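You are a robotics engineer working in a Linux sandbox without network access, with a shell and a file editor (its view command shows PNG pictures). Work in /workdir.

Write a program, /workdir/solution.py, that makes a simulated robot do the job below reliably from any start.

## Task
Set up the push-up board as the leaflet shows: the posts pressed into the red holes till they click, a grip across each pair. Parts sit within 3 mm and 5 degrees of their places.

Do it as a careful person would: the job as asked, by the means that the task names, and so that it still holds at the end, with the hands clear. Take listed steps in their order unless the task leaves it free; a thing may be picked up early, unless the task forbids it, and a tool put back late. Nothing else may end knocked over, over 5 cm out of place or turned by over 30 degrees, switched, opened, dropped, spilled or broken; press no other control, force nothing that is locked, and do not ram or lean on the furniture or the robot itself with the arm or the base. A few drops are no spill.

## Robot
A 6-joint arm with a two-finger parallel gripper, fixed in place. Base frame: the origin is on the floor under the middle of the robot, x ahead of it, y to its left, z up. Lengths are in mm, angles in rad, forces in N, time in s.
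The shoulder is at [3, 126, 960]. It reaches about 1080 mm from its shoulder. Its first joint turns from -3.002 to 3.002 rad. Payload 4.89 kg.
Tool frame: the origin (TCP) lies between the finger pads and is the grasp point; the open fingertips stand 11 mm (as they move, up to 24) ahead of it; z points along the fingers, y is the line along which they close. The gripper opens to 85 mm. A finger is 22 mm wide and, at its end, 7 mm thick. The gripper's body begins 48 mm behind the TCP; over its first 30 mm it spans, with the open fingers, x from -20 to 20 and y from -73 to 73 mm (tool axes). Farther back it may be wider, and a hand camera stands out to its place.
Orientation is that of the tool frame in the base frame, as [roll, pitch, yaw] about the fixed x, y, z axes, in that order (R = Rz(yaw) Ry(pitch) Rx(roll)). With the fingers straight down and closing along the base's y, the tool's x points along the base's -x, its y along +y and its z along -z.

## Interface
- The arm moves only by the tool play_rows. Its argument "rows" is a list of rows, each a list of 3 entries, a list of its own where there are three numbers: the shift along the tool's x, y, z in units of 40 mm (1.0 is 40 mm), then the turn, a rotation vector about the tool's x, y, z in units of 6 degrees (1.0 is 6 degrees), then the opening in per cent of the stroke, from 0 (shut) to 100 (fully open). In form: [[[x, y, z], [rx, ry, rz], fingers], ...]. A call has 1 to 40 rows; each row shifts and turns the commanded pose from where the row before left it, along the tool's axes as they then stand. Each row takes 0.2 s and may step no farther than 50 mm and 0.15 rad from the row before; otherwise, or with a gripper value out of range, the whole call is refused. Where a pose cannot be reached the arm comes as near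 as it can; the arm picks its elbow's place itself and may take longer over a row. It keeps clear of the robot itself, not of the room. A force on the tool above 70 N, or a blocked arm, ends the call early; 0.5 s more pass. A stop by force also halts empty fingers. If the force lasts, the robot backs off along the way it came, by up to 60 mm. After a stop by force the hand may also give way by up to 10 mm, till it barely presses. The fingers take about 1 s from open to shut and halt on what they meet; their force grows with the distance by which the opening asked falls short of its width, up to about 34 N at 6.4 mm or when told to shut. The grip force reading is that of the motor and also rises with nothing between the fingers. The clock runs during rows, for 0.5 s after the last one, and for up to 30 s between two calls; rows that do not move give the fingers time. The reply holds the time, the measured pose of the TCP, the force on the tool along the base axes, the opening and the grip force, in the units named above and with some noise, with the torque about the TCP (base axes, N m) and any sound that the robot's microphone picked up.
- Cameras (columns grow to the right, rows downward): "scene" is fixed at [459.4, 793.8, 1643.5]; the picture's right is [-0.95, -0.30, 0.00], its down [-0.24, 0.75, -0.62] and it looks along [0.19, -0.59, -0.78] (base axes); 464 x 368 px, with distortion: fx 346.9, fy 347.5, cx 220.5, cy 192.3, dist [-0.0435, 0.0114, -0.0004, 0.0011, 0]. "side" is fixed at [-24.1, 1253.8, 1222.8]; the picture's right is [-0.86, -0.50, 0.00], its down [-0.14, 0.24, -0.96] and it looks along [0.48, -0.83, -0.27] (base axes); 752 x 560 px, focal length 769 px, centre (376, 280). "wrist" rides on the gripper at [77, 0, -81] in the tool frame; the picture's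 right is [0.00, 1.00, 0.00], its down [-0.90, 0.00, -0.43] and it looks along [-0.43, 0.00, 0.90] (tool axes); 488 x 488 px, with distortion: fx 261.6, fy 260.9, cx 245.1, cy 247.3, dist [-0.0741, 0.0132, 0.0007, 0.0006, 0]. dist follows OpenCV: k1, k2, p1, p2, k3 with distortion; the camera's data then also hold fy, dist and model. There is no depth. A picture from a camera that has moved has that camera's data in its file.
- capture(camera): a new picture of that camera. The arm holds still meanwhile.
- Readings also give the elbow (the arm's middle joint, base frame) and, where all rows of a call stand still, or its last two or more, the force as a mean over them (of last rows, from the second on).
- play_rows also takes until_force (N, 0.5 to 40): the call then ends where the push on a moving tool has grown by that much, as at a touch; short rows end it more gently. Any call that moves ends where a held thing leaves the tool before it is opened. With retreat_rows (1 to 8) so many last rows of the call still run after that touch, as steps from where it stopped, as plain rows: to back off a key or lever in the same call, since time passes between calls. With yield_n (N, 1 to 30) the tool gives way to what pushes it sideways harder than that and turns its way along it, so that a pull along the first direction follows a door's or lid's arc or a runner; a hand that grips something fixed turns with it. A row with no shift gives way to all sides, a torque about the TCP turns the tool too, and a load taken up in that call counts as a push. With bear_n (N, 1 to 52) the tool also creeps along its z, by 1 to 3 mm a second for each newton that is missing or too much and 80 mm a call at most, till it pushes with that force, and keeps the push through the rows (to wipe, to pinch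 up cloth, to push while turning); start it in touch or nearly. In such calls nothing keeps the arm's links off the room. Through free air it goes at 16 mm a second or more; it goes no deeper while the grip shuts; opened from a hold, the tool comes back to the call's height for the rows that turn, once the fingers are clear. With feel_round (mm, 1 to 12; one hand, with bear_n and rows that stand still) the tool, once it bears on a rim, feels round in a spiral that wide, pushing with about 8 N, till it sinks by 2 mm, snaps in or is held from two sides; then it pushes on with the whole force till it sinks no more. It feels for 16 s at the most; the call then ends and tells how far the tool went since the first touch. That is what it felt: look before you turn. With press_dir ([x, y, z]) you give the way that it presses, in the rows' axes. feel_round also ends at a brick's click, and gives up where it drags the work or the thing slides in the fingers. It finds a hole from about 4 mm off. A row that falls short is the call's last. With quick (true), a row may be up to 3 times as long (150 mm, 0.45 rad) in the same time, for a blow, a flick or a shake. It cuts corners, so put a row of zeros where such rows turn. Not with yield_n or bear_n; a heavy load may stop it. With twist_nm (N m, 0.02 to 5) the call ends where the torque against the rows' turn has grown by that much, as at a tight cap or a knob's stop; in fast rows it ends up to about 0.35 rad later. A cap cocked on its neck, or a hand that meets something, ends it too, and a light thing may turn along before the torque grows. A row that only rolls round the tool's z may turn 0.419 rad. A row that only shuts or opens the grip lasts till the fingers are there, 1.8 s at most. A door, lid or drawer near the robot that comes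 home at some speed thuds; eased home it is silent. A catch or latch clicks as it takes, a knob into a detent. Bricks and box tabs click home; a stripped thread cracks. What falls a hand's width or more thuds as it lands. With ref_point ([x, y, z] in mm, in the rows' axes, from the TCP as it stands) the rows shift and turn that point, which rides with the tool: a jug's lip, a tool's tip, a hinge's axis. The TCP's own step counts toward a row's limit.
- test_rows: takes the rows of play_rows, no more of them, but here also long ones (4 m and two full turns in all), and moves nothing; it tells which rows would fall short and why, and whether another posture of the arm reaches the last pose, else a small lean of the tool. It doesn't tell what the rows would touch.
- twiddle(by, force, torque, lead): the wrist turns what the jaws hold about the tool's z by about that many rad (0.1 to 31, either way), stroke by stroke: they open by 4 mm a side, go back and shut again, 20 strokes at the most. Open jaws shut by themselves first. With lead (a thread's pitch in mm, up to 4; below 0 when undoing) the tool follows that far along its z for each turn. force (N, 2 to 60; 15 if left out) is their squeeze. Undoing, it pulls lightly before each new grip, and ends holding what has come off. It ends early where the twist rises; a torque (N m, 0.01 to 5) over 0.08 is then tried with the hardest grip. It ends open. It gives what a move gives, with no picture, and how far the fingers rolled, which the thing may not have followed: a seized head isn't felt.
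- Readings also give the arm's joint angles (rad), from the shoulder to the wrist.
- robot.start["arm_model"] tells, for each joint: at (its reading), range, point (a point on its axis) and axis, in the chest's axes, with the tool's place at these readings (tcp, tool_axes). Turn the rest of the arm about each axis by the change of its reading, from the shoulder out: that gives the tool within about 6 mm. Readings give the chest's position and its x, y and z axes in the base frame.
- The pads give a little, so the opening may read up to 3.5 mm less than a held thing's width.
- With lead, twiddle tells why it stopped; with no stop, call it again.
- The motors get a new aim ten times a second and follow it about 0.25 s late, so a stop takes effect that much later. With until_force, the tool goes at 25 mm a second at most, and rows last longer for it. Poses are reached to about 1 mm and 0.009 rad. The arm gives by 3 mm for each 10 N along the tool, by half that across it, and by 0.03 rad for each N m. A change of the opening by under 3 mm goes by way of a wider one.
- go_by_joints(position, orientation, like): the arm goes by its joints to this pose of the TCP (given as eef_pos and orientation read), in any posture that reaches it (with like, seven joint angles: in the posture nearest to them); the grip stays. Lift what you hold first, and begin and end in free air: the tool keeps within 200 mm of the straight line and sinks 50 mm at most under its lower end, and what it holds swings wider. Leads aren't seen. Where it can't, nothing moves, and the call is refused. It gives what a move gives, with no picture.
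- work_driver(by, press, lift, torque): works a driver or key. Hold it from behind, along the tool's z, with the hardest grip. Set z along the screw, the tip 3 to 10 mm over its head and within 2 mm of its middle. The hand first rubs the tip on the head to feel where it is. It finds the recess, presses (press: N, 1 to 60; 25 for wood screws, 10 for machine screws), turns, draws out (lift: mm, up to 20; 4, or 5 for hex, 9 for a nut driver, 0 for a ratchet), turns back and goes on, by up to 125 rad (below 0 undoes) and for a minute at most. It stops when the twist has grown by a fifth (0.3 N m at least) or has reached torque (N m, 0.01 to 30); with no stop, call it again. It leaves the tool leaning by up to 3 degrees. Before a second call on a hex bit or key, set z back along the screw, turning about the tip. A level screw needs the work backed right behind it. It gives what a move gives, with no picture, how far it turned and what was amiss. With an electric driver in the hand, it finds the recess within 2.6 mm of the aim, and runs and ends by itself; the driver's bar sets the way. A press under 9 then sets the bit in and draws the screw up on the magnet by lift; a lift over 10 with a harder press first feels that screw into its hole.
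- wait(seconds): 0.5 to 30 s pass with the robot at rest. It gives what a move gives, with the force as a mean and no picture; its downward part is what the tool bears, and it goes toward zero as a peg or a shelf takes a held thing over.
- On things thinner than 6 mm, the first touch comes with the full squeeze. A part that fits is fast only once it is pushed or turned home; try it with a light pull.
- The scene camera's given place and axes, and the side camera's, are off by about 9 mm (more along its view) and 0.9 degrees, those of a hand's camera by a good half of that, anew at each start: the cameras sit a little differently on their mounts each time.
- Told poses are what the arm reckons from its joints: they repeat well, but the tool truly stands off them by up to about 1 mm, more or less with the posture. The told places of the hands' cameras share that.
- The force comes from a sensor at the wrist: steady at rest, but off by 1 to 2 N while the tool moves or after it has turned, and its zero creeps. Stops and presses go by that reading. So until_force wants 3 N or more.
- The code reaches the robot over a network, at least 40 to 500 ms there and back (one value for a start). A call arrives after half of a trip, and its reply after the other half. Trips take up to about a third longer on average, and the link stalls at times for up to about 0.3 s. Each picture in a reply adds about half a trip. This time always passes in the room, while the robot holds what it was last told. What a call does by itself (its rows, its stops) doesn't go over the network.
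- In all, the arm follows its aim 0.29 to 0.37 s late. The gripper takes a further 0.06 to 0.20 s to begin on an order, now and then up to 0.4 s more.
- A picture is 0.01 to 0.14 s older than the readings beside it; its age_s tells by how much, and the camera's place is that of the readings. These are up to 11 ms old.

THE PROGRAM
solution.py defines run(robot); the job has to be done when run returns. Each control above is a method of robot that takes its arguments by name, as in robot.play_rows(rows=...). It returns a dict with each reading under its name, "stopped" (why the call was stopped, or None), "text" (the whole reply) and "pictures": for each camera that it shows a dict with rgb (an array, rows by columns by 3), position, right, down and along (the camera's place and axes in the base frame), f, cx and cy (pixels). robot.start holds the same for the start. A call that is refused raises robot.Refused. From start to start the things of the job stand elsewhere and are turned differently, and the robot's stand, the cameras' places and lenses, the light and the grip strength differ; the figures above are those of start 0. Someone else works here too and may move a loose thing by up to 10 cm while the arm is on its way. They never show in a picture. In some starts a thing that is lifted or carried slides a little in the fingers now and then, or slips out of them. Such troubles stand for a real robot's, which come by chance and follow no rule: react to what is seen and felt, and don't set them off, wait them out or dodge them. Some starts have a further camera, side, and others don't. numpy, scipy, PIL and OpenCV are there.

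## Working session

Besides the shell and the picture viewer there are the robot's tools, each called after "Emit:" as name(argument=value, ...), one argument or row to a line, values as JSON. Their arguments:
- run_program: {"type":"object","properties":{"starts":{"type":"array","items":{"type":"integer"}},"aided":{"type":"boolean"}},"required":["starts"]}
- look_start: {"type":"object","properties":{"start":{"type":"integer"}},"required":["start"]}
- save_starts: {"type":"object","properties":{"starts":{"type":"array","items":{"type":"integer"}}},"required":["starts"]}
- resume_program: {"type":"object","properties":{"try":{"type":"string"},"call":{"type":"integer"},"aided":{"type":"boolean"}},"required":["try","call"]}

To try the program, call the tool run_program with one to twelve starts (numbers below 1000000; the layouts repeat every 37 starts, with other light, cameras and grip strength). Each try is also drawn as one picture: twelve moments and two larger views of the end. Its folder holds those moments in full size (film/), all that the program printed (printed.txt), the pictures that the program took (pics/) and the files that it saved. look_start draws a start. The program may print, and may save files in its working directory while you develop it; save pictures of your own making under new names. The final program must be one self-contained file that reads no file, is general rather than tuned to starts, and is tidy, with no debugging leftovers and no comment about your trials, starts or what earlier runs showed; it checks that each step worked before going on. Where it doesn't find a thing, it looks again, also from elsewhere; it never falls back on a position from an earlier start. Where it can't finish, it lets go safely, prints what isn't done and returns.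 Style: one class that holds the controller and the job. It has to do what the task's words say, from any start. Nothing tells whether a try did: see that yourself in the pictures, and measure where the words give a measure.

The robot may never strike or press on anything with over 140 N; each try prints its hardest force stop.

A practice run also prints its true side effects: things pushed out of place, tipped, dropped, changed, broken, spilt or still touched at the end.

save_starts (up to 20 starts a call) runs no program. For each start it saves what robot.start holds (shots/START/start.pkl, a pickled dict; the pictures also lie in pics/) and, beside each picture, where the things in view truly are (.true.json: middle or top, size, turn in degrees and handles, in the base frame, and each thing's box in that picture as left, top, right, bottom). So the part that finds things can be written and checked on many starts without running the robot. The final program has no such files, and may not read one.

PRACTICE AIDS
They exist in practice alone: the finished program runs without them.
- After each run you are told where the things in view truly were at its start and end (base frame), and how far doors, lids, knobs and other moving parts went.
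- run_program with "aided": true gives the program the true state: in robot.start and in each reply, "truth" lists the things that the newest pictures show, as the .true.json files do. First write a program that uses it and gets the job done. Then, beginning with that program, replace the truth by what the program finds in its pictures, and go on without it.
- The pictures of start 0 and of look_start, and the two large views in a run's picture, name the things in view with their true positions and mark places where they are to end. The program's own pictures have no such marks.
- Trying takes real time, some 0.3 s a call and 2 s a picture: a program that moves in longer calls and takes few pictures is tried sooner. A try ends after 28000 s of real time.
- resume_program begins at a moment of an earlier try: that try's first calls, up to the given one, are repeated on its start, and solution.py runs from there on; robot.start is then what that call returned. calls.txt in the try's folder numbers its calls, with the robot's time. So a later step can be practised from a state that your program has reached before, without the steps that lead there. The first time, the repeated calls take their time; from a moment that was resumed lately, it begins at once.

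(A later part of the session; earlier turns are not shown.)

```bash
cd /workdir && cat src/e_parts.py src/z_dev.py build.sh lib.py summ.py
```

```text
# ---------------------------------------------------------------- the parts

def post_outline():
    angles = np.arange(12) * np.pi / 6
    return np.concatenate([circle(height * Z, radius, angles)[0] for height, radius in
                           ((0, 13.5), (21, 20.5), (SHOULDER, 17.5), (POST_LENGTH, 10))])


# Of each kind: the long axis, a rounded box and balls that cover it, the spins about its seat's
# axis in which it fits, how deep it sinks there, and a patch of it with its colour.
POST = SimpleNamespace(
    name='post', edges=post_edges, axis=Z, middle=POST_LENGTH / 2 * Z, hold=52 * Z,
    width=POST_WIDTH, outline=post_outline(), half=25 * Z, rounding=19.0,
    balls=np.array([(0, 0, 11, 13), (0, 0, 24, 19), (0, 0, 42, 18), (0, 0, 62, 18), (0, 0, 79, 10)]),
    spins=np.arange(24) * np.pi / 12, depth=PEG_LENGTH,
    colour='grey', patch=box_corners((-7, -7, 34), (7, 7, 66)), likely=0.36, sure=0.45)
GRIP = SimpleNamespace(
    name='grip', edges=grip_edges, axis=X, middle=np.zeros(3), hold=np.zeros(3),
    width=GRIP_WIDTH, outline=box_corners(-GRIP_HALF - 1, GRIP_HALF + 1), half=GRIP_HALF, rounding=0.0,
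    balls=np.array([(x, 0, 0, 21) for x in np.linspace(-60, 60, 7)]),
    spins=np.array([0, np.pi]), depth=POST_LENGTH - SHOULDER,
    colour='red', patch=box_corners((-15, -5, -5), (15, 5, 5)), likely=0.42, sure=0.6)


def make_part(kind, frame, score=1.0):
    return SimpleNamespace(kind=kind, frame=frame, score=score)


def leaflet_steps():
    """The leaflet's steps in order, each with its part's place in the board's frame."""
    steps = []
    for name, (far, near) in (('left', RINGS[0:2]), ('right', RINGS[6:8])):
        posts = [SimpleNamespace(name=f'{row} {name} post', kind=POST, seat=pose(ring - PEG_LENGTH * Z),
                                 needs=[], done=False, tries=0)
                 for row, ring in (('far', far), ('near', near))]
        top = (far + near) / 2 + (SHOULDER - PEG_LENGTH + GRIP_HALF[2]) * Z
        steps += posts + [SimpleNamespace(name=f'{name} grip', kind=GRIP, seat=pose(top),
                                          needs=posts, done=False, tries=0)]
    return steps


def middle_of(kind, frame):
    return apply(frame, kind.middle)


def outline_of(part):
    return apply(part.frame, part.kind.outline)


def stands(kind, frame):
    return abs(frame[2, :3] @ kind.axis) > 0.75


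def overlap(part, other):
    centres = apply(inverse(other.frame) @ part.frame, part.kind.balls[:, :3]) - other.kind.middle
    return (box_distance(centres, other.kind.half) < other.kind.rounding + 0.6 * part.kind.balls[:, 3]).any()


def lying(kind, height, count=24, tilt=0.0):
    """Poses of a part that lies on a level, turned every way, its middle over the origin."""
    if kind is GRIP:
        rest = pose(GRIP_HALF[2] * Z) @ turn(Y, tilt)
    else:
        rest = pose(17.5 * Z) @ turn(Y, POST_LYING_TILT + tilt) @ pose(-POST.middle)
    return [pose(height * Z, angle * Z) @ rest for angle in np.arange(count) * 2 * np.pi / count]


def grasps(kind, frame):
    """Poses of the hand that hold the part, and a cost for leaning or holding it off its middle."""
    axis, spot = frame[:3, :3] @ kind.axis, apply(frame, kind.hold)
    hands, costs = [], []
    if stands(kind, frame):
        up = axis * np.sign(axis[2])
        across = unit(np.cross(up, X))
        top = pose(spot + (8 if kind is POST else 50) * up, np.c_[np.cross(across, up), across, up])
        for spin, lean in product(POST.spins, np.radians([0, 12, -12, 22, -22, 30, -30, 37, 44])):
            hands.append(top @ turn(Z, spin) @ turn(Y, -lean) @ DOWN)
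            costs.append(30 * abs(lean))
    else:
        across = unit(np.cross(Z, axis))
        bed = pose(spot, np.c_[axis, across, np.cross(axis, across)])
        shifts = (0, 22, -22) if kind is GRIP else (0, 9)
        for spin, lean, shift in product((0, np.pi), np.radians(np.arange(-60, 61, 7.5)), shifts):
            back = fingertip(kind.width) + (11 * abs(np.sin(lean)) - 12) / np.cos(lean)
            hands.append(bed @ pose(shift * X) @ turn(Z, spin) @ turn(Y, -lean) @ DOWN @ pose(-back * Z))
            costs.append(30 * abs(lean) + abs(shift))
    return np.array(hands), np.array(costs)


def squeezed(kind, frame):
    """A part's pose in the tool frame once the fingers have squared it and centred it."""
    axis = unit(frame[:3, :3] @ kind.axis * [1, 0, 1])
    if kind is POST:
        square = pose(rotation=np.c_[np.cross(Y, axis), Y, axis])
    else:
        square = pose(rotation=np.c_[axis, Y, np.cross(axis, Y)])
        square = square @ turn(X, np.pi / 2 * np.round(np.arctan2(-frame[1, 2], frame[1, 1]) / (np.pi / 2)))
    return pose(apply(frame, kind.hold) * [1, 0, 1]) @ square @ pose(-kind.hold)


def best_fit(views, kind, roughs, spread, about=None):
    """The part at the best of the fits that begin at these rough poses."""
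    fits = [fit_pose(views, kind.edges, rough, spread,
                     pose(middle_of(kind, rough)) if about is None else about, (7, 5, 4, 3, 2, 2, 1.5))
            for rough in roughs]
    return max((make_part(kind, fit, support(views, kind.edges, fit, kind.axis)[0]) for fit in fits),
               key=lambda part: part.score)


def locate(views, kind, rough, reach=0, free=False):
    """Refines a loose part's pose, also from up to `reach` along its length.

    Unless free, the part stays at about its height and slope.
    """
    tilt = 0.2 if free else 0.01
    upright = kind is POST and stands(kind, rough)
    spread = [5, 5, 6 if free else 1.5, tilt, tilt, 0.0 if upright else 0.15]
    slides = [0] if upright and not free else range(-reach, reach + 1, 6)
    return best_fit(views, kind, [rough @ pose(slide * kind.axis) for slide in slides], spread)


def recognise(views, kind, rough):
    """The part that may be at this rough pose; its score is 0 where the colour is wrong."""
    def coloured(frame):
        return colour_share(views, kind.colour, apply(frame, kind.patch)).filled(0).mean() > 0.65

    if not coloured(rough):
        return make_part(kind, rough, 0.0)
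    part = locate(views, kind, locate(views, kind, rough, 12 if kind is GRIP else 6).frame)
    if 0.15 < part.score < kind.sure + 0.1:
        askew = locate(views, kind, locate(views, kind, part.frame, 6, free=True).frame, free=True)
        part = askew if askew.score > part.score + 0.15 else part
    return part if coloured(part.frame) else make_part(kind, rough, 0.0)

# ---- dev only
import time as _t, traceback as _tb, pickle as _pk
np.set_printoptions(suppress=True, linewidth=220, precision=2)
_log=open('dev.txt','w'); _rec=[]
def _say(*a): print(*a,file=_log,flush=True)
_STD=('time','eef_pos','orientation','ft_force','moment','opening','finger_force','joint angles','elbow','chest position','chest axes',"joints allow a turn about the tool's z of",'mean force')
def _pp(T): return f"{T[:3,3].round(1)} rv{np.degrees(rotation_vector(T)).round(1)}"
class _Proxy:
    def __init__(s,r): s.r=r; s.start=r.start; s.Refused=r.Refused; s.n=0; s.truth={}; s.np=0
    def __getattr__(s,name):
        def f(**k):
            r=getattr(s.r,name)(**k); s.n+=1
            if name=='capture':
                now={(t['name'][-4:],)+tuple(int(x) for x in t['centre'])+(int(t['tilt']),):t for t in r.get('truth',[]) if 'tilt' in t}
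                new=[k for k in now if k not in s.truth]; s.truth.update(now)
                _say(f'  #{s.n} capture',new or '')
            else:
                ex=[x[:170] for x in r['text'].split('\n') if x.split(':')[0] not in _STD]
                _say(f"  #{s.n} t{r['time']} n{len(k.get('rows',[]))} {({a:b for a,b in k.items() if a!='rows'}) or ''} {r['eef_pos']} F{r['ft_force']} w{r['opening']} g{r['finger_force']}",*ex)
            return r
        return f
def _wrap(name,after=None):
    f=getattr(BoardAssembler,name)
    def g(self,*a,**k):
        t=_t.process_time()
        try: r=f(self,*a,**k)
        except RuntimeError as e:
            if name in ('work_on','inspect','withdraw'): _say(f'!! {a[0].name if a else name}: {e}', _part(_last['loc']) if 'seen' in str(e) or 'sit' in str(e) else '')
            raise
        if after: _say(f'{name} [{_t.process_time()-t:.1f}s]',after(self,r,*a))
        return r
    setattr(BoardAssembler,name,g)
def _part(p): return f"{p.kind.name} {middle_of(p.kind,p.frame).round(1)} ax{(p.frame[:3,:3]@p.kind.axis).round(2)} s{p.score:.2f}"
_last={}
_sup=support
def support(*a):
    r=_sup(*a); _last[a[1].__name__]=r; return r
_loc=locate
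def locate(*a,**k):
    r=_loc(*a,**k); _last['loc']=r; return r
_wrap('map_room',lambda s,r,*a:f"board {_pp(s.board)} leaflet {apply(s.leaflet,[96.5,0,0]).round()} lim {np.array(s.table_limits).round()} corr {s.correction[:3,3].round(1)}")
_wrap('find_parts',lambda s,r,*a:' | '.join(_part(p) for p in s.loose))
_wrap('check_part',lambda s,r,p:_part(_last['loc']))
_wrap('check_seated',lambda s,r,st:_part(_last['loc'])+f" off {(middle_of(st.kind,_last['loc'].frame)-middle_of(st.kind,s.board@st.seat)).round(1)}")
_wrap('check_board',lambda s,r,v:f"d{(apply(r,apply(inverse(s.board),v.hand[:3,3]))-v.hand[:3,3]).round(1)} {np.array(_last['board_edges'])}")
_wrap('check_held',lambda s,r,v:f"{_part(s.held)}")
_wrap('choose_grasp',lambda s,r,st:f"{_part(r.part)} cost {r.cost:.0f} open {r.opening} pointing {r.hand[:3,2].round(2)}")
_wrap('take',lambda s,r,g:f"held {_part(s.held)}")
_wrap('route',lambda s,r,*a:' '.join(str(c[:3,3].round()) for c in r) if s.held else len(r))
_wrap('resting_hand',lambda s,r,*a:_pp(r))
_wrap('is_fast',lambda s,r:r)
_wrap('line_up',lambda s,r,st:f"home {r[:3,3].round(1)}")
_wrap('work_on',lambda s,r,st:f"=== {st.name} done {st.done}")
_wrap('inspect'); _wrap('withdraw')
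_look=BoardAssembler.look
def _l(self):
    v=_look(self)
    _rec.append(dict(n=self.robot.n,opening=self.reading['opening'],hand=v.hand,pose=v.pose,board=self.board,held=self.held and (self.held.kind.name,self.held.frame.copy()),loose=[(p.kind.name,p.frame) for p in self.loose],done=[x.done for x in self.steps],leaflet=self.leaflet,rack=self.rack,limits=self.table_limits))
    return v
BoardAssembler.look=_l
def run(robot):
    try: BoardAssembler(_Proxy(robot)).run()
    except Exception: _say(_tb.format_exc()); print(_tb.format_exc()[-600:])
    _pk.dump(_rec,open('rec.pkl','wb')); _say('cpu',_t.process_time())
#!/bin/bash
cd /workdir; cat src/[a-f]_*.py > final.py
if [ "$1" = final ]; then cp final.py solution.py; else cat final.py src/z_dev.py > solution.py; fi
python3 -m py_compile solution.py && wc -l solution.py
import pickle, glob, time, json
for f in ('a_head','b_geo','c_vision','d_arm','e_parts','f_job'): exec(open(f'/workdir/src/{f}.py').read())
np.set_printoptions(suppress=True,linewidth=200)
def load(run):
    L=pickle.load(open(run+'/log.pkl','rb')); V=[]; T={}
    for r in L:
        for t in r['truth']: T[(t['name'],tuple(t['centre']))]=t
        if 'wrist' not in r['pictures'] or 'eef_pos' not in r: continue
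        v=make_view(r['pictures']['wrist']); v.hand=pose(r['eef_pos'],Rotation.from_euler('xyz',r['orientation']).as_matrix()); v.opening=r['opening']
        hide_gripper(v,v.hand,v.opening); V.append(v)
    return L,V,list(T.values())
def draw(v,items,s=2,crop=None,g=0.7):
    im=(255*(v.rgb[...,::-1]/255.)**g).astype(np.uint8); im=cv2.resize(im,None,fx=s,fy=s,interpolation=cv2.INTER_CUBIC)
    m=cv2.resize(v.free,None,fx=s,fy=s,interpolation=cv2.INTER_NEAREST); cv2.drawContours(im,cv2.findContours(m,cv2.RETR_LIST,cv2.CHAIN_APPROX_NONE)[0],-1,(255,0,255),1)
    for e,T in items:
        p,_=e(apply(inverse(T),v.pose[:3,3]))
        for u in project(v,apply(T,p)): cv2.circle(im,tuple(np.rint((u+.5)*s-.5).astype(int).tolist()),1,(0,255,0),-1)
    if crop is not None:
        x,y,w,h=[int(k*s) for k in crop]; im=np.pad(im,((600,600),(600,600),(0,0)))[y+600:y+h+600,x+600:x+w+600]
    return im
def setup(run):
    L,V,T=load(run)
    b=max([spot_board(v,764) for v in V],key=lambda s:s[1])[0]
    c,b=calibrate(V[1:],b)
    for v in V: v.pose=v.told@c
    return V,T,b,c
def pic(f):
    p=json.load(open(f[:-4]+'.json')); p['rgb']=cv2.imread(f)[...,::-1]; return make_view(p)
MOUNT=pose((77,0,-81.2),(-0.3487,-0.3487,1.5417))
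def looks(run):
    run=glob.glob(f'/workdir/runs/{run}')[0]
    R=pickle.load(open(run+'/rec.pkl','rb')); fs=sorted(glob.glob(run+'/pics/*_wrist.png'))[1:]
    assert len(R)==len(fs),(len(R),len(fs))
    V={}
    for r,f in zip(R,fs):
        v=pic(f); v.hand=r['hand']; v.pose=r['pose']; v.r=SimpleNamespace(**r); hide_gripper(v,v.hand,r['opening']); V[r['n']]=v
    return V
KIND={'post':POST,'grip':GRIP}
def tile(ims,cols,out='v/a.png'):
    ims=ims+[np.zeros_like(ims[0])]*(-len(ims)%cols)
    cv2.imwrite(out,np.vstack([np.hstack(ims[i:i+cols]) for i in range(0,len(ims),cols)]))
def job_at(v,start=0):
    """An assembler in the state of a recorded look."""
    st=pickle.load(open(f'/workdir/shots/{start}/start.pkl','rb'))
    J=BoardAssembler(SimpleNamespace(start=st)); r=v.r
    J.board,J.leaflet,J.rack,J.table_limits=r.board,r.leaflet,r.rack,r.limits
    J.loose=[make_part(KIND[k],f) for k,f in r.loose]
    for s,d in zip(J.steps,r.done): s.done=d
    J.held=r.held and make_part(KIND[r.held[0]],r.held[1]); J.aim=v.hand; J.opening=r.opening
    return J
def truth(layout):
    T={}
    for f in glob.glob(f'/workdir/shots/{layout%37}/**/*.true.json',recursive=True):
        d=json.load(open(f)); d=d['things'] if isinstance(d,dict) else d
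        for t in d:
            if 'centre' in t: T[(t['name'],tuple(np.round(t['centre'])))]=t
    return list(T.values())
def survey_views(run):
    """The first survey's views with the calibration of the run, and the state after it."""
    V=list(looks(run).values()); corr=inverse(V[6].told)@V[6].pose
    for v in V[:6]: v.pose=v.told@corr
    return V[:6],V[6]
RUNS10=[f'010_start{s}' for s in (0,1,2,3,4,5,7,8,9,10,12,13)]
import sys,glob,re
def sc(L,k): 
    v=[float(re.search(r' s(\d\.\d\d)',l).group(1)) for l in L if l.startswith(k)]; return f'{min(v):.2f}' if v else '-'
for d in sorted(sum([glob.glob(f'runs/{a}*') for a in sys.argv[1:]],[])):
    try: L=open(d+'/dev.txt').read().split('\n')
    except Exception: continue
    off=[max(abs(float(x)) for x in l.split('off [')[1].rstrip(']').split()) for l in L if l.startswith('check_seated')]
    print('==',d[5:],sum('done True' in l for l in L),'done',sum('snap' in l for l in L),'snaps; min held',sc(L,'check_held'),'part',sc(L,'check_part'),'seated',sc(L,'check_seated'),'off',max(off+[0]),L[-2][:9])
    last=''
    for i,l in enumerate(L):
        if l.startswith('  #'): last=l
        if l.startswith('!!'): print('   ',last.split(' F[')[0].strip()[:50],l[:150].replace('; the commanded pose is now the measured one',''))
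        elif l.startswith('  #'):
            m=re.search('thud|reach|blocked|above|knock|bear_n',l)
            if m: print('   ',l.split(' F[')[0].strip()[:90],m.group(0))
        elif l.startswith(('Traceback','  File','ValueError','TypeError','resting','is_fast')): print('   ',l[:150])
```

```bash
cd /workdir && sed -n 1,330p src/f_job.py
```

```text
# ---------------------------------------------------------------- the job

NOMINAL_BOARD_HEIGHT = 764.0    # a first guess; the height is then measured
# Where the hand goes to look round: place in the board's frame, yaw and lean.
FRONT_VIEWS = [((-60, -330, 305), 0, 0), ((-70, -60, 235), 0.5, -0.45),
               ((-110, 140, 235), -0.3, 0.2), ((-40, 340, 285), 0, 0)]
CORNER_VIEWS = [((170, 380, 210), -0.5, 0.1), ((-60, 300, 215), -1.57, -0.3), ((170, -400, 210), 0.3, 0.1)]
OTHER_VIEWS = [((-80, -420, 190), 0, -0.3), ((-130, -150, 190), -0.6, -0.3), ((90, -150, 190), 0.8, 0),
               ((40, 60, 190), 0, -0.1), ((-130, 330, 190), 0.6, -0.3), ((90, 420, 170), -1.2, 0)]
BLANK_SPOT = (-40, 0, 0)        # where the board has no holes
WIDE, NARROW = 56.0, 44.0       # openings with which the fingers go round a part
LIFT, HOVER = 45.0, 22.0
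STILL_THERE = 0.3               # the least support for a part whose place is known
MAX_TRIES = 7


class BoardAssembler:
    """Controls the arm and does the job. A step that goes wrong raises RuntimeError."""

    def __init__(self, robot):
        self.robot = robot
        self.reading = robot.start
        self.aim = self.measured()
        self.opening = STROKE
        self.clicked = False
        self.arm = measure_arm(robot.start, self.aim)
        self.mount = inverse(self.aim) @ make_view(robot.start['pictures']['wrist']).told
        self.correction = np.eye(4)
        self.board = self.leaflet = self.rack = self.table_limits = None
        self.calibrated = self.mapped = False
        self.loose = []
        self.held = None
        self.mishaps = 0        # with the part that is held now
        self.steps = leaflet_steps()

    # ------------------------------------------------------------ moving

    def measured(self):
        return pose(self.reading['eef_pos'],
                    Rotation.from_euler('xyz', self.reading['orientation']).as_matrix())

    def play(self, hands, **options):
        """Runs the hand through these poses. Tells whether it went all the way."""
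        for first in range(0, len(hands), 40):
            rows, aim = [], self.aim
            for hand in hands[first:first + 40]:
                step, aim = inverse(aim) @ hand, hand
                rows.append([(step[:3, 3] / 40).tolist(), (np.degrees(rotation_vector(step)) / 6).tolist(),
                             float(100 * self.opening / STROKE)])
            self.reading = self.robot.play_rows(rows=rows, **options)
            text = self.reading['text']
            self.clicked |= any(line.startswith('heard') and ('snap' in line or 'click' in line)
                                for line in text.splitlines())
            halted = bool(self.reading['stopped']) or 'out of reach' in text
            self.aim = aim if options and not halted and 'bear_n' not in options else self.measured()
            if halted:
                return False
        return True

    def follow(self, hands, **options):
        if not self.play(hands, **options):
            raise RuntimeError(self.reading['stopped'] or 'the arm fell short')

    def line(self, *corners, step=30.0):
        """Poses along straight lines from where the hand is."""
        ends = [self.aim, *corners]
        return np.concatenate([sweep(self.arm, start, end, step, straight=True)
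                               for start, end in zip(ends, ends[1:])])

    def set_fingers(self, opening):
        self.opening = opening
        self.play([self.aim] * 2)

    def holds(self, kind):
        return abs(self.reading['opening'] - kind.width) < 6 and self.reading['finger_force'] > 10

    # ------------------------------------------------------------ the room

    @property
    def table_height(self):
        return self.board[2, 3] - BOARD_SIZE[2]

    def placed(self):
        return [make_part(step.kind, self.board @ step.seat) for step in self.steps if step.done]

    def obstacles(self, skip=None):
        """Rounded boxes: pose, half size, rounding, and what a mm of room from each is worth."""
        boxes = [(pose((self.table_height - 500) * Z), (3000, 3000, 500), 0, 4),
                 (self.board @ pose(-BOARD_SIZE[2] / 2 * Z), BOARD_SIZE / 2, 0, 3)]
        if self.leaflet is not None:
            sheet, foot = np.array([LEAFLET_WIDTH / 2, LEAFLET_LENGTH / 2, 60]), LEAFLET_DEPTH / 2
            boxes += [(pose((self.table_limits[1] - 500) * Y), (3000, 500, 3000), 12, 1),
                      (self.leaflet @ leaflet_sheet() @ pose(sheet * [0, 1, 1]), sheet, 4, 1),
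                      (self.leaflet @ pose(foot * X), (foot, sheet[0], 3), 2, 2)]
        if self.rack is not None:
            boxes.append((self.rack[0] @ pose(-10 * Z), (*self.rack[1], 11), 0, 2))
        return boxes + [(part.frame @ pose(part.kind.middle), part.kind.half, part.kind.rounding, 1)
                        for part in self.loose + self.placed() if part is not skip]

    def distances(self, points, skip=None):
        """From these points to each obstacle, along a new last axis."""
        return np.stack([box_distance(apply(inverse(frame), points), half) - rounding
                         for frame, half, rounding, _ in self.obstacles(skip)], -1)

    def gaps(self, hands, opening, load=None, skip=None):
        """How far arm, hand and load stay from each obstacle at each pose; below 0 is no good."""
        hands = np.reshape(hands, (-1, 4, 4))
        balls = gripper_balls(opening)
        if load is not None:
            balls = np.r_[balls, np.c_[apply(load.frame, load.kind.balls[:, :3]), load.kind.balls[:, 3]]]
        links, radii, spare = arm_balls(self.arm, hands)
        centres = np.concatenate(
            [hands[:, None, :3, 3] + balls[:, :3] @ hands[:, :3, :3].transpose(0, 2, 1), links], 1)
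        gaps = (self.distances(centres, skip) - np.r_[balls[:, 3], radii][:, None]).min(1)
        gaps *= [worth for *_, worth in self.obstacles(skip)]
        limits = np.minimum(3 * spare - 15, 300 * (self.arm.roll_limit - np.abs(wrist_roll(self.arm, hands))))
        return np.c_[gaps, limits]

    def over_table(self, points):
        """How far inside the table's open edges these points lie."""
        front, _, high = self.table_limits
        return np.minimum(points[..., 0] - front, high - points[..., 1])

    def ground(self, points):
        """The height of the board or table under these points."""
        inside = (np.abs(apply(inverse(self.board), points)[..., :2]) < BOARD_SIZE[:2] / 2).all(-1)
        return self.table_height + BOARD_SIZE[2] * inside

    # ------------------------------------------------------------ planning

    def way_cost(self, corners):
        """A way's length; with a load, more where that is high up or near the table's edge."""
        ends = np.array([corner[:3, 3] for corner in corners])
        weights = 1.0
        if self.held is not None:
            points = np.linspace(ends[:-1], ends[1:], 12)
            hanging = -(outline_of(self.held) @ corners[0][2, :3]).min()
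            fall = np.maximum(points[..., 2] - hanging - self.ground(points), 0)
            weights = ((1 + fall / 20) * (1 + 6 * np.exp(-self.over_table(points) / 60))).mean(0)
        return (np.linalg.norm(np.diff(ends, axis=0), axis=1) * weights).sum()

    def hops(self, start, end):
        """Ways from one pose to another, straight or over the top, as (cost, corners), best first."""
        ways = [[start, end]]
        for rise, inward in product((0, 30, 60, 100, 160, 240), (0, 0.8)):
            level = max(start[2, 3], end[2, 3]) + rise
            raised = [pose((level - hand[2, 3]) * (Z + inward * unit((self.arm.base - hand[:3, 3]) * [1, 1, 0])))
                      @ hand for hand in (start, end) if level > hand[2, 3] + 1]
            if raised:
                ways.append([start, *raised, end])
        return sorted(((self.way_cost(way), way) for way in ways), key=lambda hop: hop[0])

    def route(self, target, margin):
        """The corners of the best way that keeps this margin, or near its ends, what they have."""
        width = self.held.kind.width if self.held else self.opening
        ends = np.array([self.aim, target])
        at_ends = self.gaps(ends, width, self.held)

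        def free(corners):
            hands = np.concatenate([sweep(self.arm, *leg, 15) for leg in zip(corners, corners[1:])])
            away = np.linalg.norm(hands[:, None, :3, 3] - ends[:, :3, 3], axis=2)
            wanted = np.minimum((at_ends - 3 + margin / 150 * away[..., None]).min(1), margin)
            return (self.gaps(hands, width, self.held) >= wanted).all()

        def best_hop(start, end, limit):
            return next(((cost, corners[1:]) for cost, corners in self.hops(start, end)
                         if cost < limit and free(corners)), (np.inf, []))

        least, best = best_hop(self.aim, target, np.inf)
        direct = sweep(self.arm, self.aim, target, 20)
        aside = unit(np.cross(Z, (target - self.aim)[:3, 3]))
        vias = [pose(detour * aside) @ direct[int(share * (len(direct) - 1))] for share, detour
                in product((0.15, 0.3, 0.45, 0.6, 0.8), (0, 40, -40, 85, -85, 130, -130, 190, -190))]
        if self.held:
            vias = [pose((ends[:, 2, 3].min() - via[2, 3]) * Z) @ via for via in vias]
        for via in sorted(vias, key=lambda via: self.way_cost([self.aim, via, target])):
            if self.way_cost([self.aim, via, target]) < 0.9 * least and free([via, via]):
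                cost, first = best_hop(self.aim, via, least)
                more, second = best_hop(via, target, least - cost)
                if cost + more < 0.9 * least:
                    least, best = cost + more, first + second
        return best

    def travel(self, target):
        """Goes to the target with room on all sides; a load goes low and away from the table's edge."""
        margin = 22 if self.held else 35
        corners = self.route(target, margin) or self.route(target, margin / 3)
        if not corners:
            raise RuntimeError('no free way for the arm')
        legs = [sweep(self.arm, *leg, 25 if self.held else 40) for leg in zip([self.aim, *corners], corners)]
        self.follow(np.concatenate([np.r_[leg, leg[-1:]] for leg in legs])[:-1])

    def awkwardness(self, stages, openings, skip=None):
        """A cost for each way of passing through the stages; infinite where one doesn't fit."""
        room = np.min([self.gaps(hands, opening, skip=skip).min(1) for hands, opening in zip(stages, openings)], 0)
        spare = np.min([arm_balls(self.arm, hands)[2] for hands in stages], 0)
        cost = (1.5 * np.maximum(20 - room, 0) + 0.5 * np.maximum(35 - spare, 0)
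                + 3 * np.abs(wrist_roll(self.arm, stages[0])))
        return np.where(room > 2, cost, np.inf)

    def lead_in(self, hands, part):
        """The poses from which the open hand comes to these grasps: aloft, and just before."""
        before = hands @ pose(-40 * Z)
        balls = gripper_balls(WIDE)
        lowest = (before[:, 2, 3:] + before[:, 2, :3] @ balls[:, :3].T - balls[:, 3]).min(1)
        clear = max(self.table_height + POST_LENGTH, outline_of(part)[:, 2].max()) + 14
        aloft = before.copy()
        aloft[:, 2, 3] += np.maximum(clear - lowest, 0)
        return aloft, before

    def grasp_costs(self, part, hands, opening):
        aloft, before = self.lead_in(hands, part)
        stages = [hands, (hands + before) / 2, before, (before + aloft) / 2, aloft, hands, pose(LIFT * Z) @ hands]
        return self.awkwardness(stages, [opening] * 5 + [part.kind.width] * 2, skip=part)

    def placing_costs(self, kind, hands, skip=None):
        stages = [hands, pose(LIFT * Z) @ hands, hands @ pose(-40 * Z)]
        lean = np.arccos(np.clip(-hands[:, 2, 2], -1, 1))
        return np.where(lean < 1.1, 30 * lean + self.awkwardness(stages, [WIDE, kind.width, WIDE], skip), np.inf)

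    def best_placing(self, kind, in_hand, seat, skip=None):
        """The cost and the hand's pose with which a part held like this best goes to its seat."""
        hands = np.array([seat @ turn(Z, spin) @ inverse(in_hand) for spin in kind.spins])
        costs = self.placing_costs(kind, hands, skip)
        return costs.min(), hands[costs.argmin()]

    def best_grasp(self, part, seat=None):
        """The best grasp of a part; with a seat, one from which the part can go there."""
        hands, extra = grasps(part.kind, part.frame)
        best = SimpleNamespace(cost=np.inf, part=part)
        placings = {}
        for opening, penalty in ((WIDE, 0), (NARROW, 20)):
            costs = self.grasp_costs(part, hands, opening) + extra + penalty if penalty < best.cost else []
            for index in np.argsort(costs):
                cost, in_hand = costs[index], squeezed(part.kind, inverse(hands[index]) @ part.frame)
                if cost >= best.cost:
                    break
                if seat is not None:
                    key = tuple(np.round(in_hand, 1).ravel())
                    if key not in placings:
                        placings[key] = self.best_placing(part.kind, in_hand, seat, part)[0]
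                    cost += placings[key]
                if cost < best.cost:
                    best = SimpleNamespace(cost=cost, part=part, hand=hands[index], opening=opening)
        return best

    def resting_hand(self, seat=None):
        """The hand's pose that sets the held part down where it can best be taken for its seat."""
        kind = self.held.kind
        front, low, high = self.table_limits
        spots = level_grid((front + 110, front + 400, low + 120, high - 110), self.table_height, 45).reshape(-1, 3)
        spots = spots[np.argsort(np.linalg.norm(spots - self.aim[:3, 3], axis=1))]
        spots = spots[self.distances(spots + 15 * Z)[:, 1:].min(1) > 80][:6]
        blank = apply(self.board, BLANK_SPOT)
        if self.distances(blank + 15 * Z)[2:].min() > 80:
            spots = np.r_[blank[None], spots]
        in_hand = squeezed(kind, self.held.frame)
        stances = lying(kind, 0, 12)
        if kind is POST:
            stances += [stance @ turn(Z, np.pi) for stance in stances] + [turn(Z, spin) for spin in kind.spins]
        for spot in spots:
            rests = pose(spot) @ np.array(stances)
            costs = self.placing_costs(kind, rests @ inverse(in_hand))
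            for index in np.flatnonzero(np.isfinite(costs)) if seat is not None else []:
                costs[index] += self.best_grasp(make_part(kind, rests[index]), seat).cost
            if np.isfinite(costs.min()):
                return rests[costs.argmin()] @ inverse(in_hand)
        raise RuntimeError(f'no place to set the {kind.name} down')

    # ------------------------------------------------------------ looking

    def look(self):
        view = make_view(self.robot.capture(camera='wrist')['pictures']['wrist'])
        view.hand = view.told @ inverse(self.mount)
        view.pose = view.told @ self.correction
        hide_gripper(view, view.hand, self.reading['opening'])
        return view

    def past_load(self, view):
        return masked(view, [apply(view.hand, outline_of(self.held))]) if self.held else view

    def look_from(self, vantages):
        """Pictures from places over the board, drawn in toward the robot where need be."""
        views = []
        for place, yaw, lean in vantages:
            hand = self.board @ pose(place, yaw * Z) @ turn(Y, -lean) @ DOWN
            inward = unit((self.arm.base - hand[:3, 3]) * [1, 1, 0])
            for shift in range(0, 300, 25):
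                nearer = pose(shift * inward) @ hand
                if self.gaps(nearer, self.opening, self.held).min() > 30:
                    self.travel(nearer)
                    views.append(self.past_load(self.look()))
                    break
        return views

    def find_board(self):
        """The board's rough pose, from the first pictures or else from over the table."""
        sightings = [spot_board(make_view(picture), NOMINAL_BOARD_HEIGHT)
                     for picture in self.robot.start['pictures'].values()]
        for place in ((480, 200, 1150), (430, -150, 1150), (330, 480, 1150), (600, 150, 1200)):
            if max(count for _, count in sightings) < 7:
                self.follow(self.line(pose((place[2] - self.aim[2, 3]) * Z) @ self.aim, pose(place) @ DOWN))
                sightings.append(spot_board(self.look(), NOMINAL_BOARD_HEIGHT))
        self.board = max(sightings, key=lambda sighting: sighting[1])[0]
        if self.board is None:
            raise RuntimeError('the board is not to be seen')

    def map_room(self, views):
        """Finds the board, the table's edges, the leaflet and the rack."""
        board, count = max((spot_board(view, self.board[2, 3]) for view in views),
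                           key=lambda sighting: sighting[1])
        if not count:
            raise RuntimeError('the board is not to be seen')
        if self.calibrated:
            self.board = fit_pose(views, board_edges, board, [5, 5, 0, 0, 0, 0.02])
        else:
            self.correction, self.board = calibrate(views, board)
            for view in views:
                view.pose = view.told @ self.correction
        self.table_limits = front, low, high = table_edges(views, self.board)
        self.rack = spot_rack(views, (front + 10, front + TABLE_DEPTH, low + 40, high - 10), self.table_height + 16)
        stances = [pose(self.table_height * Z, angle * Z) for angle in np.arange(-0.24, 0.25, 0.03)]
        area = (self.board[0, 3] + 60, front + TABLE_DEPTH - 100, low + 300, high - 100)
        rough = scan(views, leaflet_edges, stances, area, self.table_height + 60, 1, blur=1.5)[0]
        self.leaflet = fit_pose(views, leaflet_edges, rough, [8, 8, 0, 0, 0, 0.03])

    def wanted(self, kind):
        """How many parts of a kind should be lying loose."""
```

```bash
cd /workdir && sed -n 331,644p src/f_job.py; python3 summ.py 011
```

```text
        in_hand = self.held is not None and self.held.kind is kind
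        return sum(step.kind is kind and not step.done for step in self.steps) - in_hand

    def all_found(self, kind):
        return sum(part.kind is kind and part.score > kind.sure for part in self.loose) >= self.wanted(kind)

    def rough_poses(self, views, kind):
        """Lists of places where a part may be, the likeliest ways for it to rest first."""
        front, low, high = self.table_limits
        table, top = self.table_height, self.board[2, 3]
        corners = apply(self.board, box_corners(-BOARD_SIZE / 2 - 50, BOARD_SIZE / 2 + 50))
        whole, board = (front, front + TABLE_DEPTH, low, high), np.c_[corners.min(0), corners.max(0)][:2].ravel()
        if kind is GRIP:
            yield [rough for height, view in product((table, top), views)
                   for rough in spot_grips(view, height + GRIP_HALF[2])]
            yield [self.board @ pose(7 * Z) @ step.seat for step in self.steps if step.kind is GRIP]
            searches = [(whole, lying(kind, table)[:12]), (board, lying(kind, top)[:12]),
                        (board, lying(kind, table + 14, tilt=0.2))]
        else:
            yield scan(views, kind.edges, [pose((table + 2) * Z)], whole, table + 46, 14, step=3.0)
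            yield [self.board @ pose(ring - 15 * Z) for ring in RINGS]
            searches = [(board, [pose(top * Z)]), (whole, lying(kind, table)), (board, lying(kind, top)),
                        (board, lying(kind, table + 12, tilt=0.3) + lying(kind, table + 12, tilt=-0.3))]
        for area, stances in searches:
            yield scan(views, kind.edges, stances, area, middle_of(kind, stances[0])[2], 14 if kind is POST else 5)

    def find_parts(self, views):
        """Makes the list of loose parts anew: the best finds that don't overlap, as many as are due."""
        views = [masked(view, [leaflet_hull(self.leaflet)]) for view in views]
        self.loose = []
        for kind in (GRIP, POST):
            others, finds = self.loose, []
            searches = self.rough_poses(views, kind)
            while not self.all_found(kind) and (roughs := next(searches, None)) is not None:
                finds += [recognise(views, kind, rough) for rough in roughs
                          if rough[0, 3] < self.table_limits[0] + TABLE_DEPTH
                          and not any(overlap(make_part(kind, rough), part) for part in self.loose
                                      if part.score > part.kind.sure)]
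                kept = []
                for part in sorted(finds, key=lambda part: -part.score):
                    known = [other for other in others + kept + self.placed() if other.kind in (kind, GRIP)]
                    if part.score > kind.likely and not any(overlap(part, other) for other in known):
                        kept.append(part)
                self.loose = others + kept[:self.wanted(kind)]

    def survey(self):
        """Looks over the whole table, and again from elsewhere if parts are missing."""
        views = [self.past_load(self.look())] if self.calibrated else []
        if self.held is None:
            self.opening = WIDE if self.calibrated else STROKE
        views += self.look_from(FRONT_VIEWS)
        if not self.calibrated:
            self.map_room(views)
        views += self.look_from(CORNER_VIEWS)
        self.map_room(views)
        self.calibrated = True
        self.find_parts(views)
        if not (self.all_found(POST) and self.all_found(GRIP)):
            self.find_parts(views + self.look_from(OTHER_VIEWS))
        self.mapped = True

    def check_part(self, part):
        """Looks at a loose part from where the hand is, and updates its pose."""
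        seen = locate([self.look()], part.kind, part.frame, 6)
        if seen.score < STILL_THERE:
            raise RuntimeError(f'the {part.kind.name} is not where it was seen')
        part.frame = seen.frame

    def check_board(self, view):
        """The board's pose as the rings in a close view show it."""
        view = masked(self.past_load(view), [outline_of(part) for part in self.placed() + self.loose])
        about = pose((*view.hand[:2, 3], self.board[2, 3]))
        board = fit_pose([view], board_edges, self.board, [4, 4, 0.7, 0, 0, 0.01], about, (8, 6, 4, 3, 2, 1.5))
        share, count = support([view], board_edges, board)
        if share < 0.4 and count > 25:
            self.mapped = False
            raise RuntimeError('the board is not where it was seen')
        return board

    def check_held(self, view):
        """Updates how the held part sits between the fingers."""
        kind = self.held.kind
        expected = squeezed(kind, self.held.frame)
        down = -view.hand[2, :3]
        slides = [0 * down, 6 * down, 12 * down, *np.outer((5, -5, 10, -10), expected[:3, :3] @ kind.axis)]
        for leans in ((0,), (0.15, -0.15, 0.3, -0.3, 0.5, -0.5)):
            roughs = [view.hand @ pose(slide) @ turn(Y, lean) @ expected for lean, slide in product(leans, slides)]
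            seen = best_fit([view], kind, roughs, [3, 0.7, 3, 0.015, 0.06, 0.015], view.hand)
            if not leans[0] or seen.score > self.held.score + 0.05:
                self.held = make_part(kind, inverse(view.hand) @ seen.frame, seen.score)
            if self.held.score > kind.sure:
                break
        if self.held.score < 0.2:
            raise RuntimeError(f'the {kind.name} is not seen in the fingers')

    def check_seated(self, step):
        """Looks whether a part that has been let go sits in its place."""
        view, kind = self.look(), step.kind
        seat = self.check_board(view) @ step.seat
        seen = locate([view], kind, seat, 6, free=True)
        error = inverse(seat) @ seen.frame
        if (seen.score < STILL_THERE or abs(kind.axis @ error[:3, :3] @ kind.axis) < np.cos(0.09)
                or np.linalg.norm(middle_of(kind, error) - kind.middle) > 6):
            step.done = False
            raise RuntimeError(f'the {kind.name} does not sit in its place')

    # ------------------------------------------------------------ handling

    def take(self, grasp):
        """Brings the fingers round a part and closes them on it."""
        part, kind = grasp.part, grasp.part.kind
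        relative = inverse(part.frame) @ grasp.hand
        self.opening = grasp.opening
        self.travel(self.lead_in(grasp.hand[None], part)[0][0])
        self.check_part(part)
        hand = part.frame @ relative
        if self.gaps(hand, grasp.opening, skip=part).min() < -3:
            raise RuntimeError(f'no room to take the {kind.name}')
        if not self.play(self.line(self.lead_in(hand[None], part)[1][0], hand, step=8), until_force=8):
            if np.linalg.norm((self.aim - hand)[:3, 3]) > 5:
                raise RuntimeError(f'the fingers met something on their way to the {kind.name}')
            self.follow(self.line(pose(2 * Z) @ self.aim))
        self.check_part(part)
        self.set_fingers(0)
        if not self.holds(kind):
            raise RuntimeError(f'the fingers did not close on the {kind.name}')
        self.loose = [other for other in self.loose if other is not part]
        self.held, self.mishaps = make_part(kind, squeezed(kind, inverse(self.aim) @ part.frame)), 0

    def lift(self):
        kind = self.held.kind
        self.follow(self.line(pose(LIFT * Z) @ self.aim, step=10))
        if not self.holds(kind):
            raise RuntimeError(f'the {kind.name} slipped out of the fingers')

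    def let_go(self):
        """Opens the fingers and draws the hand back. Gives the part as it was left."""
        part = make_part(self.held.kind, self.measured() @ self.held.frame)
        self.held = None
        self.set_fingers(WIDE)
        aloft, before = self.lead_in(self.aim[None], part)
        self.follow(self.line(before[0], aloft[0], step=15))
        return part

    def set_down(self, seat=None):
        """Sets the held part down on a free spot, so that it can be taken anew."""
        hand = self.resting_hand(seat)
        self.travel(pose(HOVER * Z) @ hand)
        self.play(self.line(pose(-6 * Z) @ hand, step=3), until_force=4)
        self.loose.append(self.let_go())

    def line_up(self, step):
        """Brings the held part just over its seat. Gives the hand's pose with the part home."""
        kind = step.kind
        above = pose((kind.depth + HOVER) * Z)
        home = self.best_placing(kind, self.held.frame, self.board @ step.seat)[1]
        self.travel(above @ home)
        for _ in range(4):
            view = self.look()
            self.check_held(view)
            seat = self.check_board(view) @ step.seat
            now = inverse(seat) @ view.hand @ self.held.frame
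            spin = np.arctan2(now[1, 0] - now[0, 1], now[0, 0] + now[1, 1])
            home = seat @ turn(Z, spin if kind is POST else np.pi * np.round(spin / np.pi)) @ inverse(self.held.frame)
            if self.gaps(home, kind.width).min() < -3:
                raise RuntimeError(f'the {kind.name} cannot be put in as it is held')
            change = inverse(view.hand) @ above @ home
            if np.linalg.norm(change[:3, 3]) < 4 and np.linalg.norm(rotation_vector(change)) < 0.04:
                self.aim = view.hand
                return home
            self.follow(self.line(above @ home, step=10))
        raise RuntimeError(f'the {kind.name} does not stay put in the fingers')

    def press(self, home, force):
        """Presses down toward home till the force is felt. Tells how far short the hand stays."""
        self.play(self.line(pose(-0.7 * force * Z) @ home, step=4), until_force=force)
        return self.measured()[2, 3] - home[2, 3]

    def is_fast(self):
        """Tries the held post with a light pull."""
        start = self.measured()
        self.follow(self.line(start, start))
        before = self.reading['ft_force'][2]
        self.follow(self.line(pose(3 * Z) @ start, pose(3 * Z) @ start))
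        pull = before - self.reading['ft_force'][2]
        self.follow(self.line(start))
        return pull > 3

    def press_home(self, kind, home):
        """Presses the held part into its seat; a post has to click, or else prove fast."""
        self.clicked = False
        short = self.press(home, 12 if kind is POST else 8)
        if short > 0.5 * kind.depth and self.mishaps and self.holds(kind):
            self.play([self.aim] * 3, bear_n=10, feel_round=4, press_dir=(-self.aim[2, :3]).tolist())
            home = pose((self.aim - home)[:3, 3] * [1, 1, 0]) @ home
            short = self.press(home, 12)
        if kind is POST and not self.clicked and short < 0.5 * kind.depth:
            short = self.press(home, 25)
        if not self.holds(kind):
            raise RuntimeError(f'the {kind.name} slipped out of the fingers')
        if short > (5 if self.clicked else 4):
            self.play(self.line(pose((kind.depth + 10) * Z) @ home, step=8))
            raise RuntimeError(f'the {kind.name} stopped {short:.0f} mm short of its seat')
        if kind is POST and not (self.clicked or self.is_fast()):
            self.play(self.line(pose((kind.depth + 10) * Z) @ home, step=8))
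            raise RuntimeError('the post did not click')

    # ------------------------------------------------------------ the steps

    def in_hole(self, part, step):
        return part.kind is POST and np.linalg.norm((part.frame - self.board @ step.seat)[:3, 3]) < 12

    def choose_grasp(self, step):
        """Which part to take for a step and how; those farthest from the last seat go first."""
        parts = [part for part in self.loose if part.kind is step.kind]
        parts = ([part for part in parts if self.in_hole(part, step)]
                 or [part for part in parts if not any(self.in_hole(part, other) for other in self.steps)])
        if not parts:
            raise RuntimeError(f'no loose {step.kind.name} is to be seen')
        last = (self.board @ self.steps[-1].seat)[:3, 3]
        for seat in (self.board @ step.seat, None):
            grasp = min((self.best_grasp(part, seat) for part in parts),
                        key=lambda grasp: grasp.cost - 0.25 * np.linalg.norm(grasp.part.frame[:3, 3] - last))
            if np.isfinite(grasp.cost):
                return grasp
        raise RuntimeError(f'there is no room to take a {step.kind.name}')

    def do_step(self, step):
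        """Does a step, or else sets its part down in a better way for the next try."""
        kind, seat, home = step.kind, self.board @ step.seat, None
        if self.held is not None and self.held.kind is not kind:
            self.set_down()
        if self.held is None:
            grasp = self.choose_grasp(step)
            self.take(grasp)
            if self.in_hole(grasp.part, step):
                home = pose((seat - grasp.part.frame)[2, 3] * Z) @ self.aim
            else:
                self.lift()
        if home is None:
            if self.mishaps > 2 or not np.isfinite(self.best_placing(kind, self.held.frame, seat)[0]):
                self.set_down(seat)
                return
            home = self.line_up(step)
            self.follow(self.line(pose((kind.depth + 5) * Z) @ home, step=10))
        self.press_home(kind, home)
        self.let_go()
        step.done = True
        self.check_seated(step)

    def recover(self):
        """After trouble: keeps a part that is still held, else clears the hand to look round anew."""
        self.play([self.aim])
        if self.held is not None and self.holds(self.held.kind):
            self.mishaps += 1
            return
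        self.held, self.mapped = None, False
        if self.opening < NARROW:
            self.set_fingers(NARROW)
        if self.aim[2, 3] < self.table_height + 170:
            back = self.aim @ pose(-30 * Z)
            self.play(self.line(back, pose(50 * Z) @ back, step=15))

    def attempt(self, action, step):
        try:
            action(step)
        except (RuntimeError, self.robot.Refused) as trouble:
            print(f'{step.name}: {trouble}')
            self.recover()

    def work_on(self, step):
        if not self.mapped:
            self.survey()
        self.do_step(step)

    def inspect(self, step):
        """Looks once more at a grip that was put on earlier."""
        self.travel(self.board @ pose(90 * Z) @ step.seat @ DOWN)
        self.check_seated(step)

    def next_step(self):
        return next((step for step in self.steps if not step.done and step.tries < MAX_TRIES
                     and all(need.done for need in step.needs)), None)

    def withdraw(self):
        """Sets down whatever is still held and lifts the hand clear."""
        if self.held is not None:
            try:
                self.set_down()
            except (RuntimeError, self.robot.Refused):
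                self.play(self.line(pose(-300 * Z) @ self.aim, step=10)[:40], until_force=4)
                self.held = None
                self.set_fingers(WIDE)
        self.look_from(FRONT_VIEWS[2:3])

    def run(self):
        try:
            self.find_board()
            while self.next_step() is not None:
                while (step := self.next_step()) is not None:
                    step.tries += 1
                    self.attempt(self.work_on, step)
                for step in self.steps[:-1]:
                    if step.done and step.kind is GRIP and self.held is None:
                        self.attempt(self.inspect, step)
            self.withdraw()
        except (RuntimeError, self.robot.Refused) as trouble:
            print(trouble)
        undone = [step.name for step in self.steps if not step.done]
        print('not done: ' + ', '.join(undone) if undone else 'the board is set up')


def run(robot):
    BoardAssembler(robot).run()
== 011_start0 6 done 4 snaps; min held 0.41 part 0.54 seated 0.60 off 1.7 cpu 25.25
== 011_start1 6 done 4 snaps; min held 0.46 part 0.64 seated 0.61 off 1.2 cpu 30.69
== 011_start10 6 done 4 snaps; min held 0.46 part 0.57 seated 0.66 off 1.9 cpu 42.06
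    #84 t185.4 n12 {'until_force': 8} [527.3, -106.9,  !! right grip: the fingers met something on their way to the grip 
== 011_start11 4 done 4 snaps; min held 0.51 part 0.49 seated 0.60 off 2.5 cpu 63.31
    resting_hand [7.1s] [496.  100.2 791.2] rv[  0.  175.6   0. ]
    resting_hand [6.9s] [494.3 100.2 792.4] rv[  0.  168.2   0. ]
    #98 t257.4 n6  [456.8, -132.5, 815.5] reach
    #98 t257.4 n6  [456.8, -132.5, 815.5] !! near right post: the arm fell short 
    #100 t259.7 n6  [456.9, -132.6, 815.4] reach
    Traceback (most recent call last):
      File "solution.py", line 1478, in run
      File "solution.py", line 1403, in run
      File "solution.py", line 1367, in attempt
      File "solution.py", line 1442, in g
      File "solution.py", line 1374, in work_on
      File "solution.py", line 1158, in survey
      File "solution.py", line 1442, in g
      File "solution.py", line 1135, in find_parts
      File "solution.py", line 1121, in rough_poses
      File "solution.py", line 438, in scan
    ValueError: cannot reshape array of size 0 into shape (0,newaxis)
== 011_start26 6 done 4 snaps; min held 0.48 part 0.49 seated 0.59 off 1.9 cpu 53.95
    resting_hand [7.1s] [498.1 149.9 791.5] rv[  -0.  -176.9   -0. ]
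    #88 t198.5 n6  [459.7, -84.6, 814.2] reach
    #88 t198.5 n6  [459.7, -84.6, 814.2] !! near right post: the arm fell short 
    #90 t200.3 n7  [459.8, -84.7, 814.3] reach
    is_fast [0.0s] True
== 011_start5 6 done 4 snaps; min held 0.43 part 0.58 seated 0.56 off 3.1 cpu 25.36
== 011_start9 5 done 4 snaps; min held 0.28 part 0.48 seated 0.53 off 2.6 cpu 183.8
    #34 capture [('post', 684, 444, 809, 6)] !! far left post: the post is not seen in the fingers post [654.4 581.1 783.4] ax[-0. -0.  1.] s0.55
    #44 t138.1 n3 {'bear_n': 10, 'feel_round': 4, 'press_dir': [-0.19082252441973238, -0.00548 bear_n
    #46 t140.6 n2  [678.6, 443.4, 859.6] !! far left post: the post stopped 13 mm short of its seat 
    #62 t161.1 n5  [466.0, 540.5, 843.6] !! near left post: the post slipped out of the fingers 
    #103 t244.9 n5  [614.3, -204.3, 811.9] !! left grip: the grip slipped out of the fingers 
    #159 capture [('grip', 606, 332, 836, 0), ('post', !! near right post: the board is not where it was seen post [478.3 450.7 783.5] ax[-0. -0.  1.] s0.53
    #197 t437.4 n18  [757.7, -227.7, 812.5] !! right grip: stopped in row 8: the held thing left the tool 
    #222 t483.4 n15  [743.3, -220.4, 823.2] !! right grip: stopped in row 9: the held thing left the tool 
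    #251 t537.1 n2  [620.0, -155.4, 870.5] !! right grip: the grip stopped 15 mm short of its seat 
    #257 t559.2 n3 {'bear_n': 10, 'feel_round': 4, 'press_dir': [-0.0019999986666669333, -0.00 bear_n
    #259 t561.5 n2  [620.1, -155.1, 870.8] !! right grip: the grip stopped 15 mm short of its seat 
    #265 t583.7 n3 {'bear_n': 10, 'feel_round': 4, 'press_dir': [-0.003999989333341866, 0.0015 bear_n
    #267 t586.0 n2  [620.5, -155.3, 872.4] !! right grip: the grip stopped 13 mm short of its seat 
    resting_hand [0.8s] [571.9  86.3 791.4] rv[  -0.  -179.6   -0. ]
    #283 t614.5 n2  [620.2, -155.6, 871.3] !! right grip: the grip stopped 14 mm short of its seat 
    resting_hand [0.0s] [572.8  86.3 790.8] rv[  -0.  -179.8   -0. ]
```

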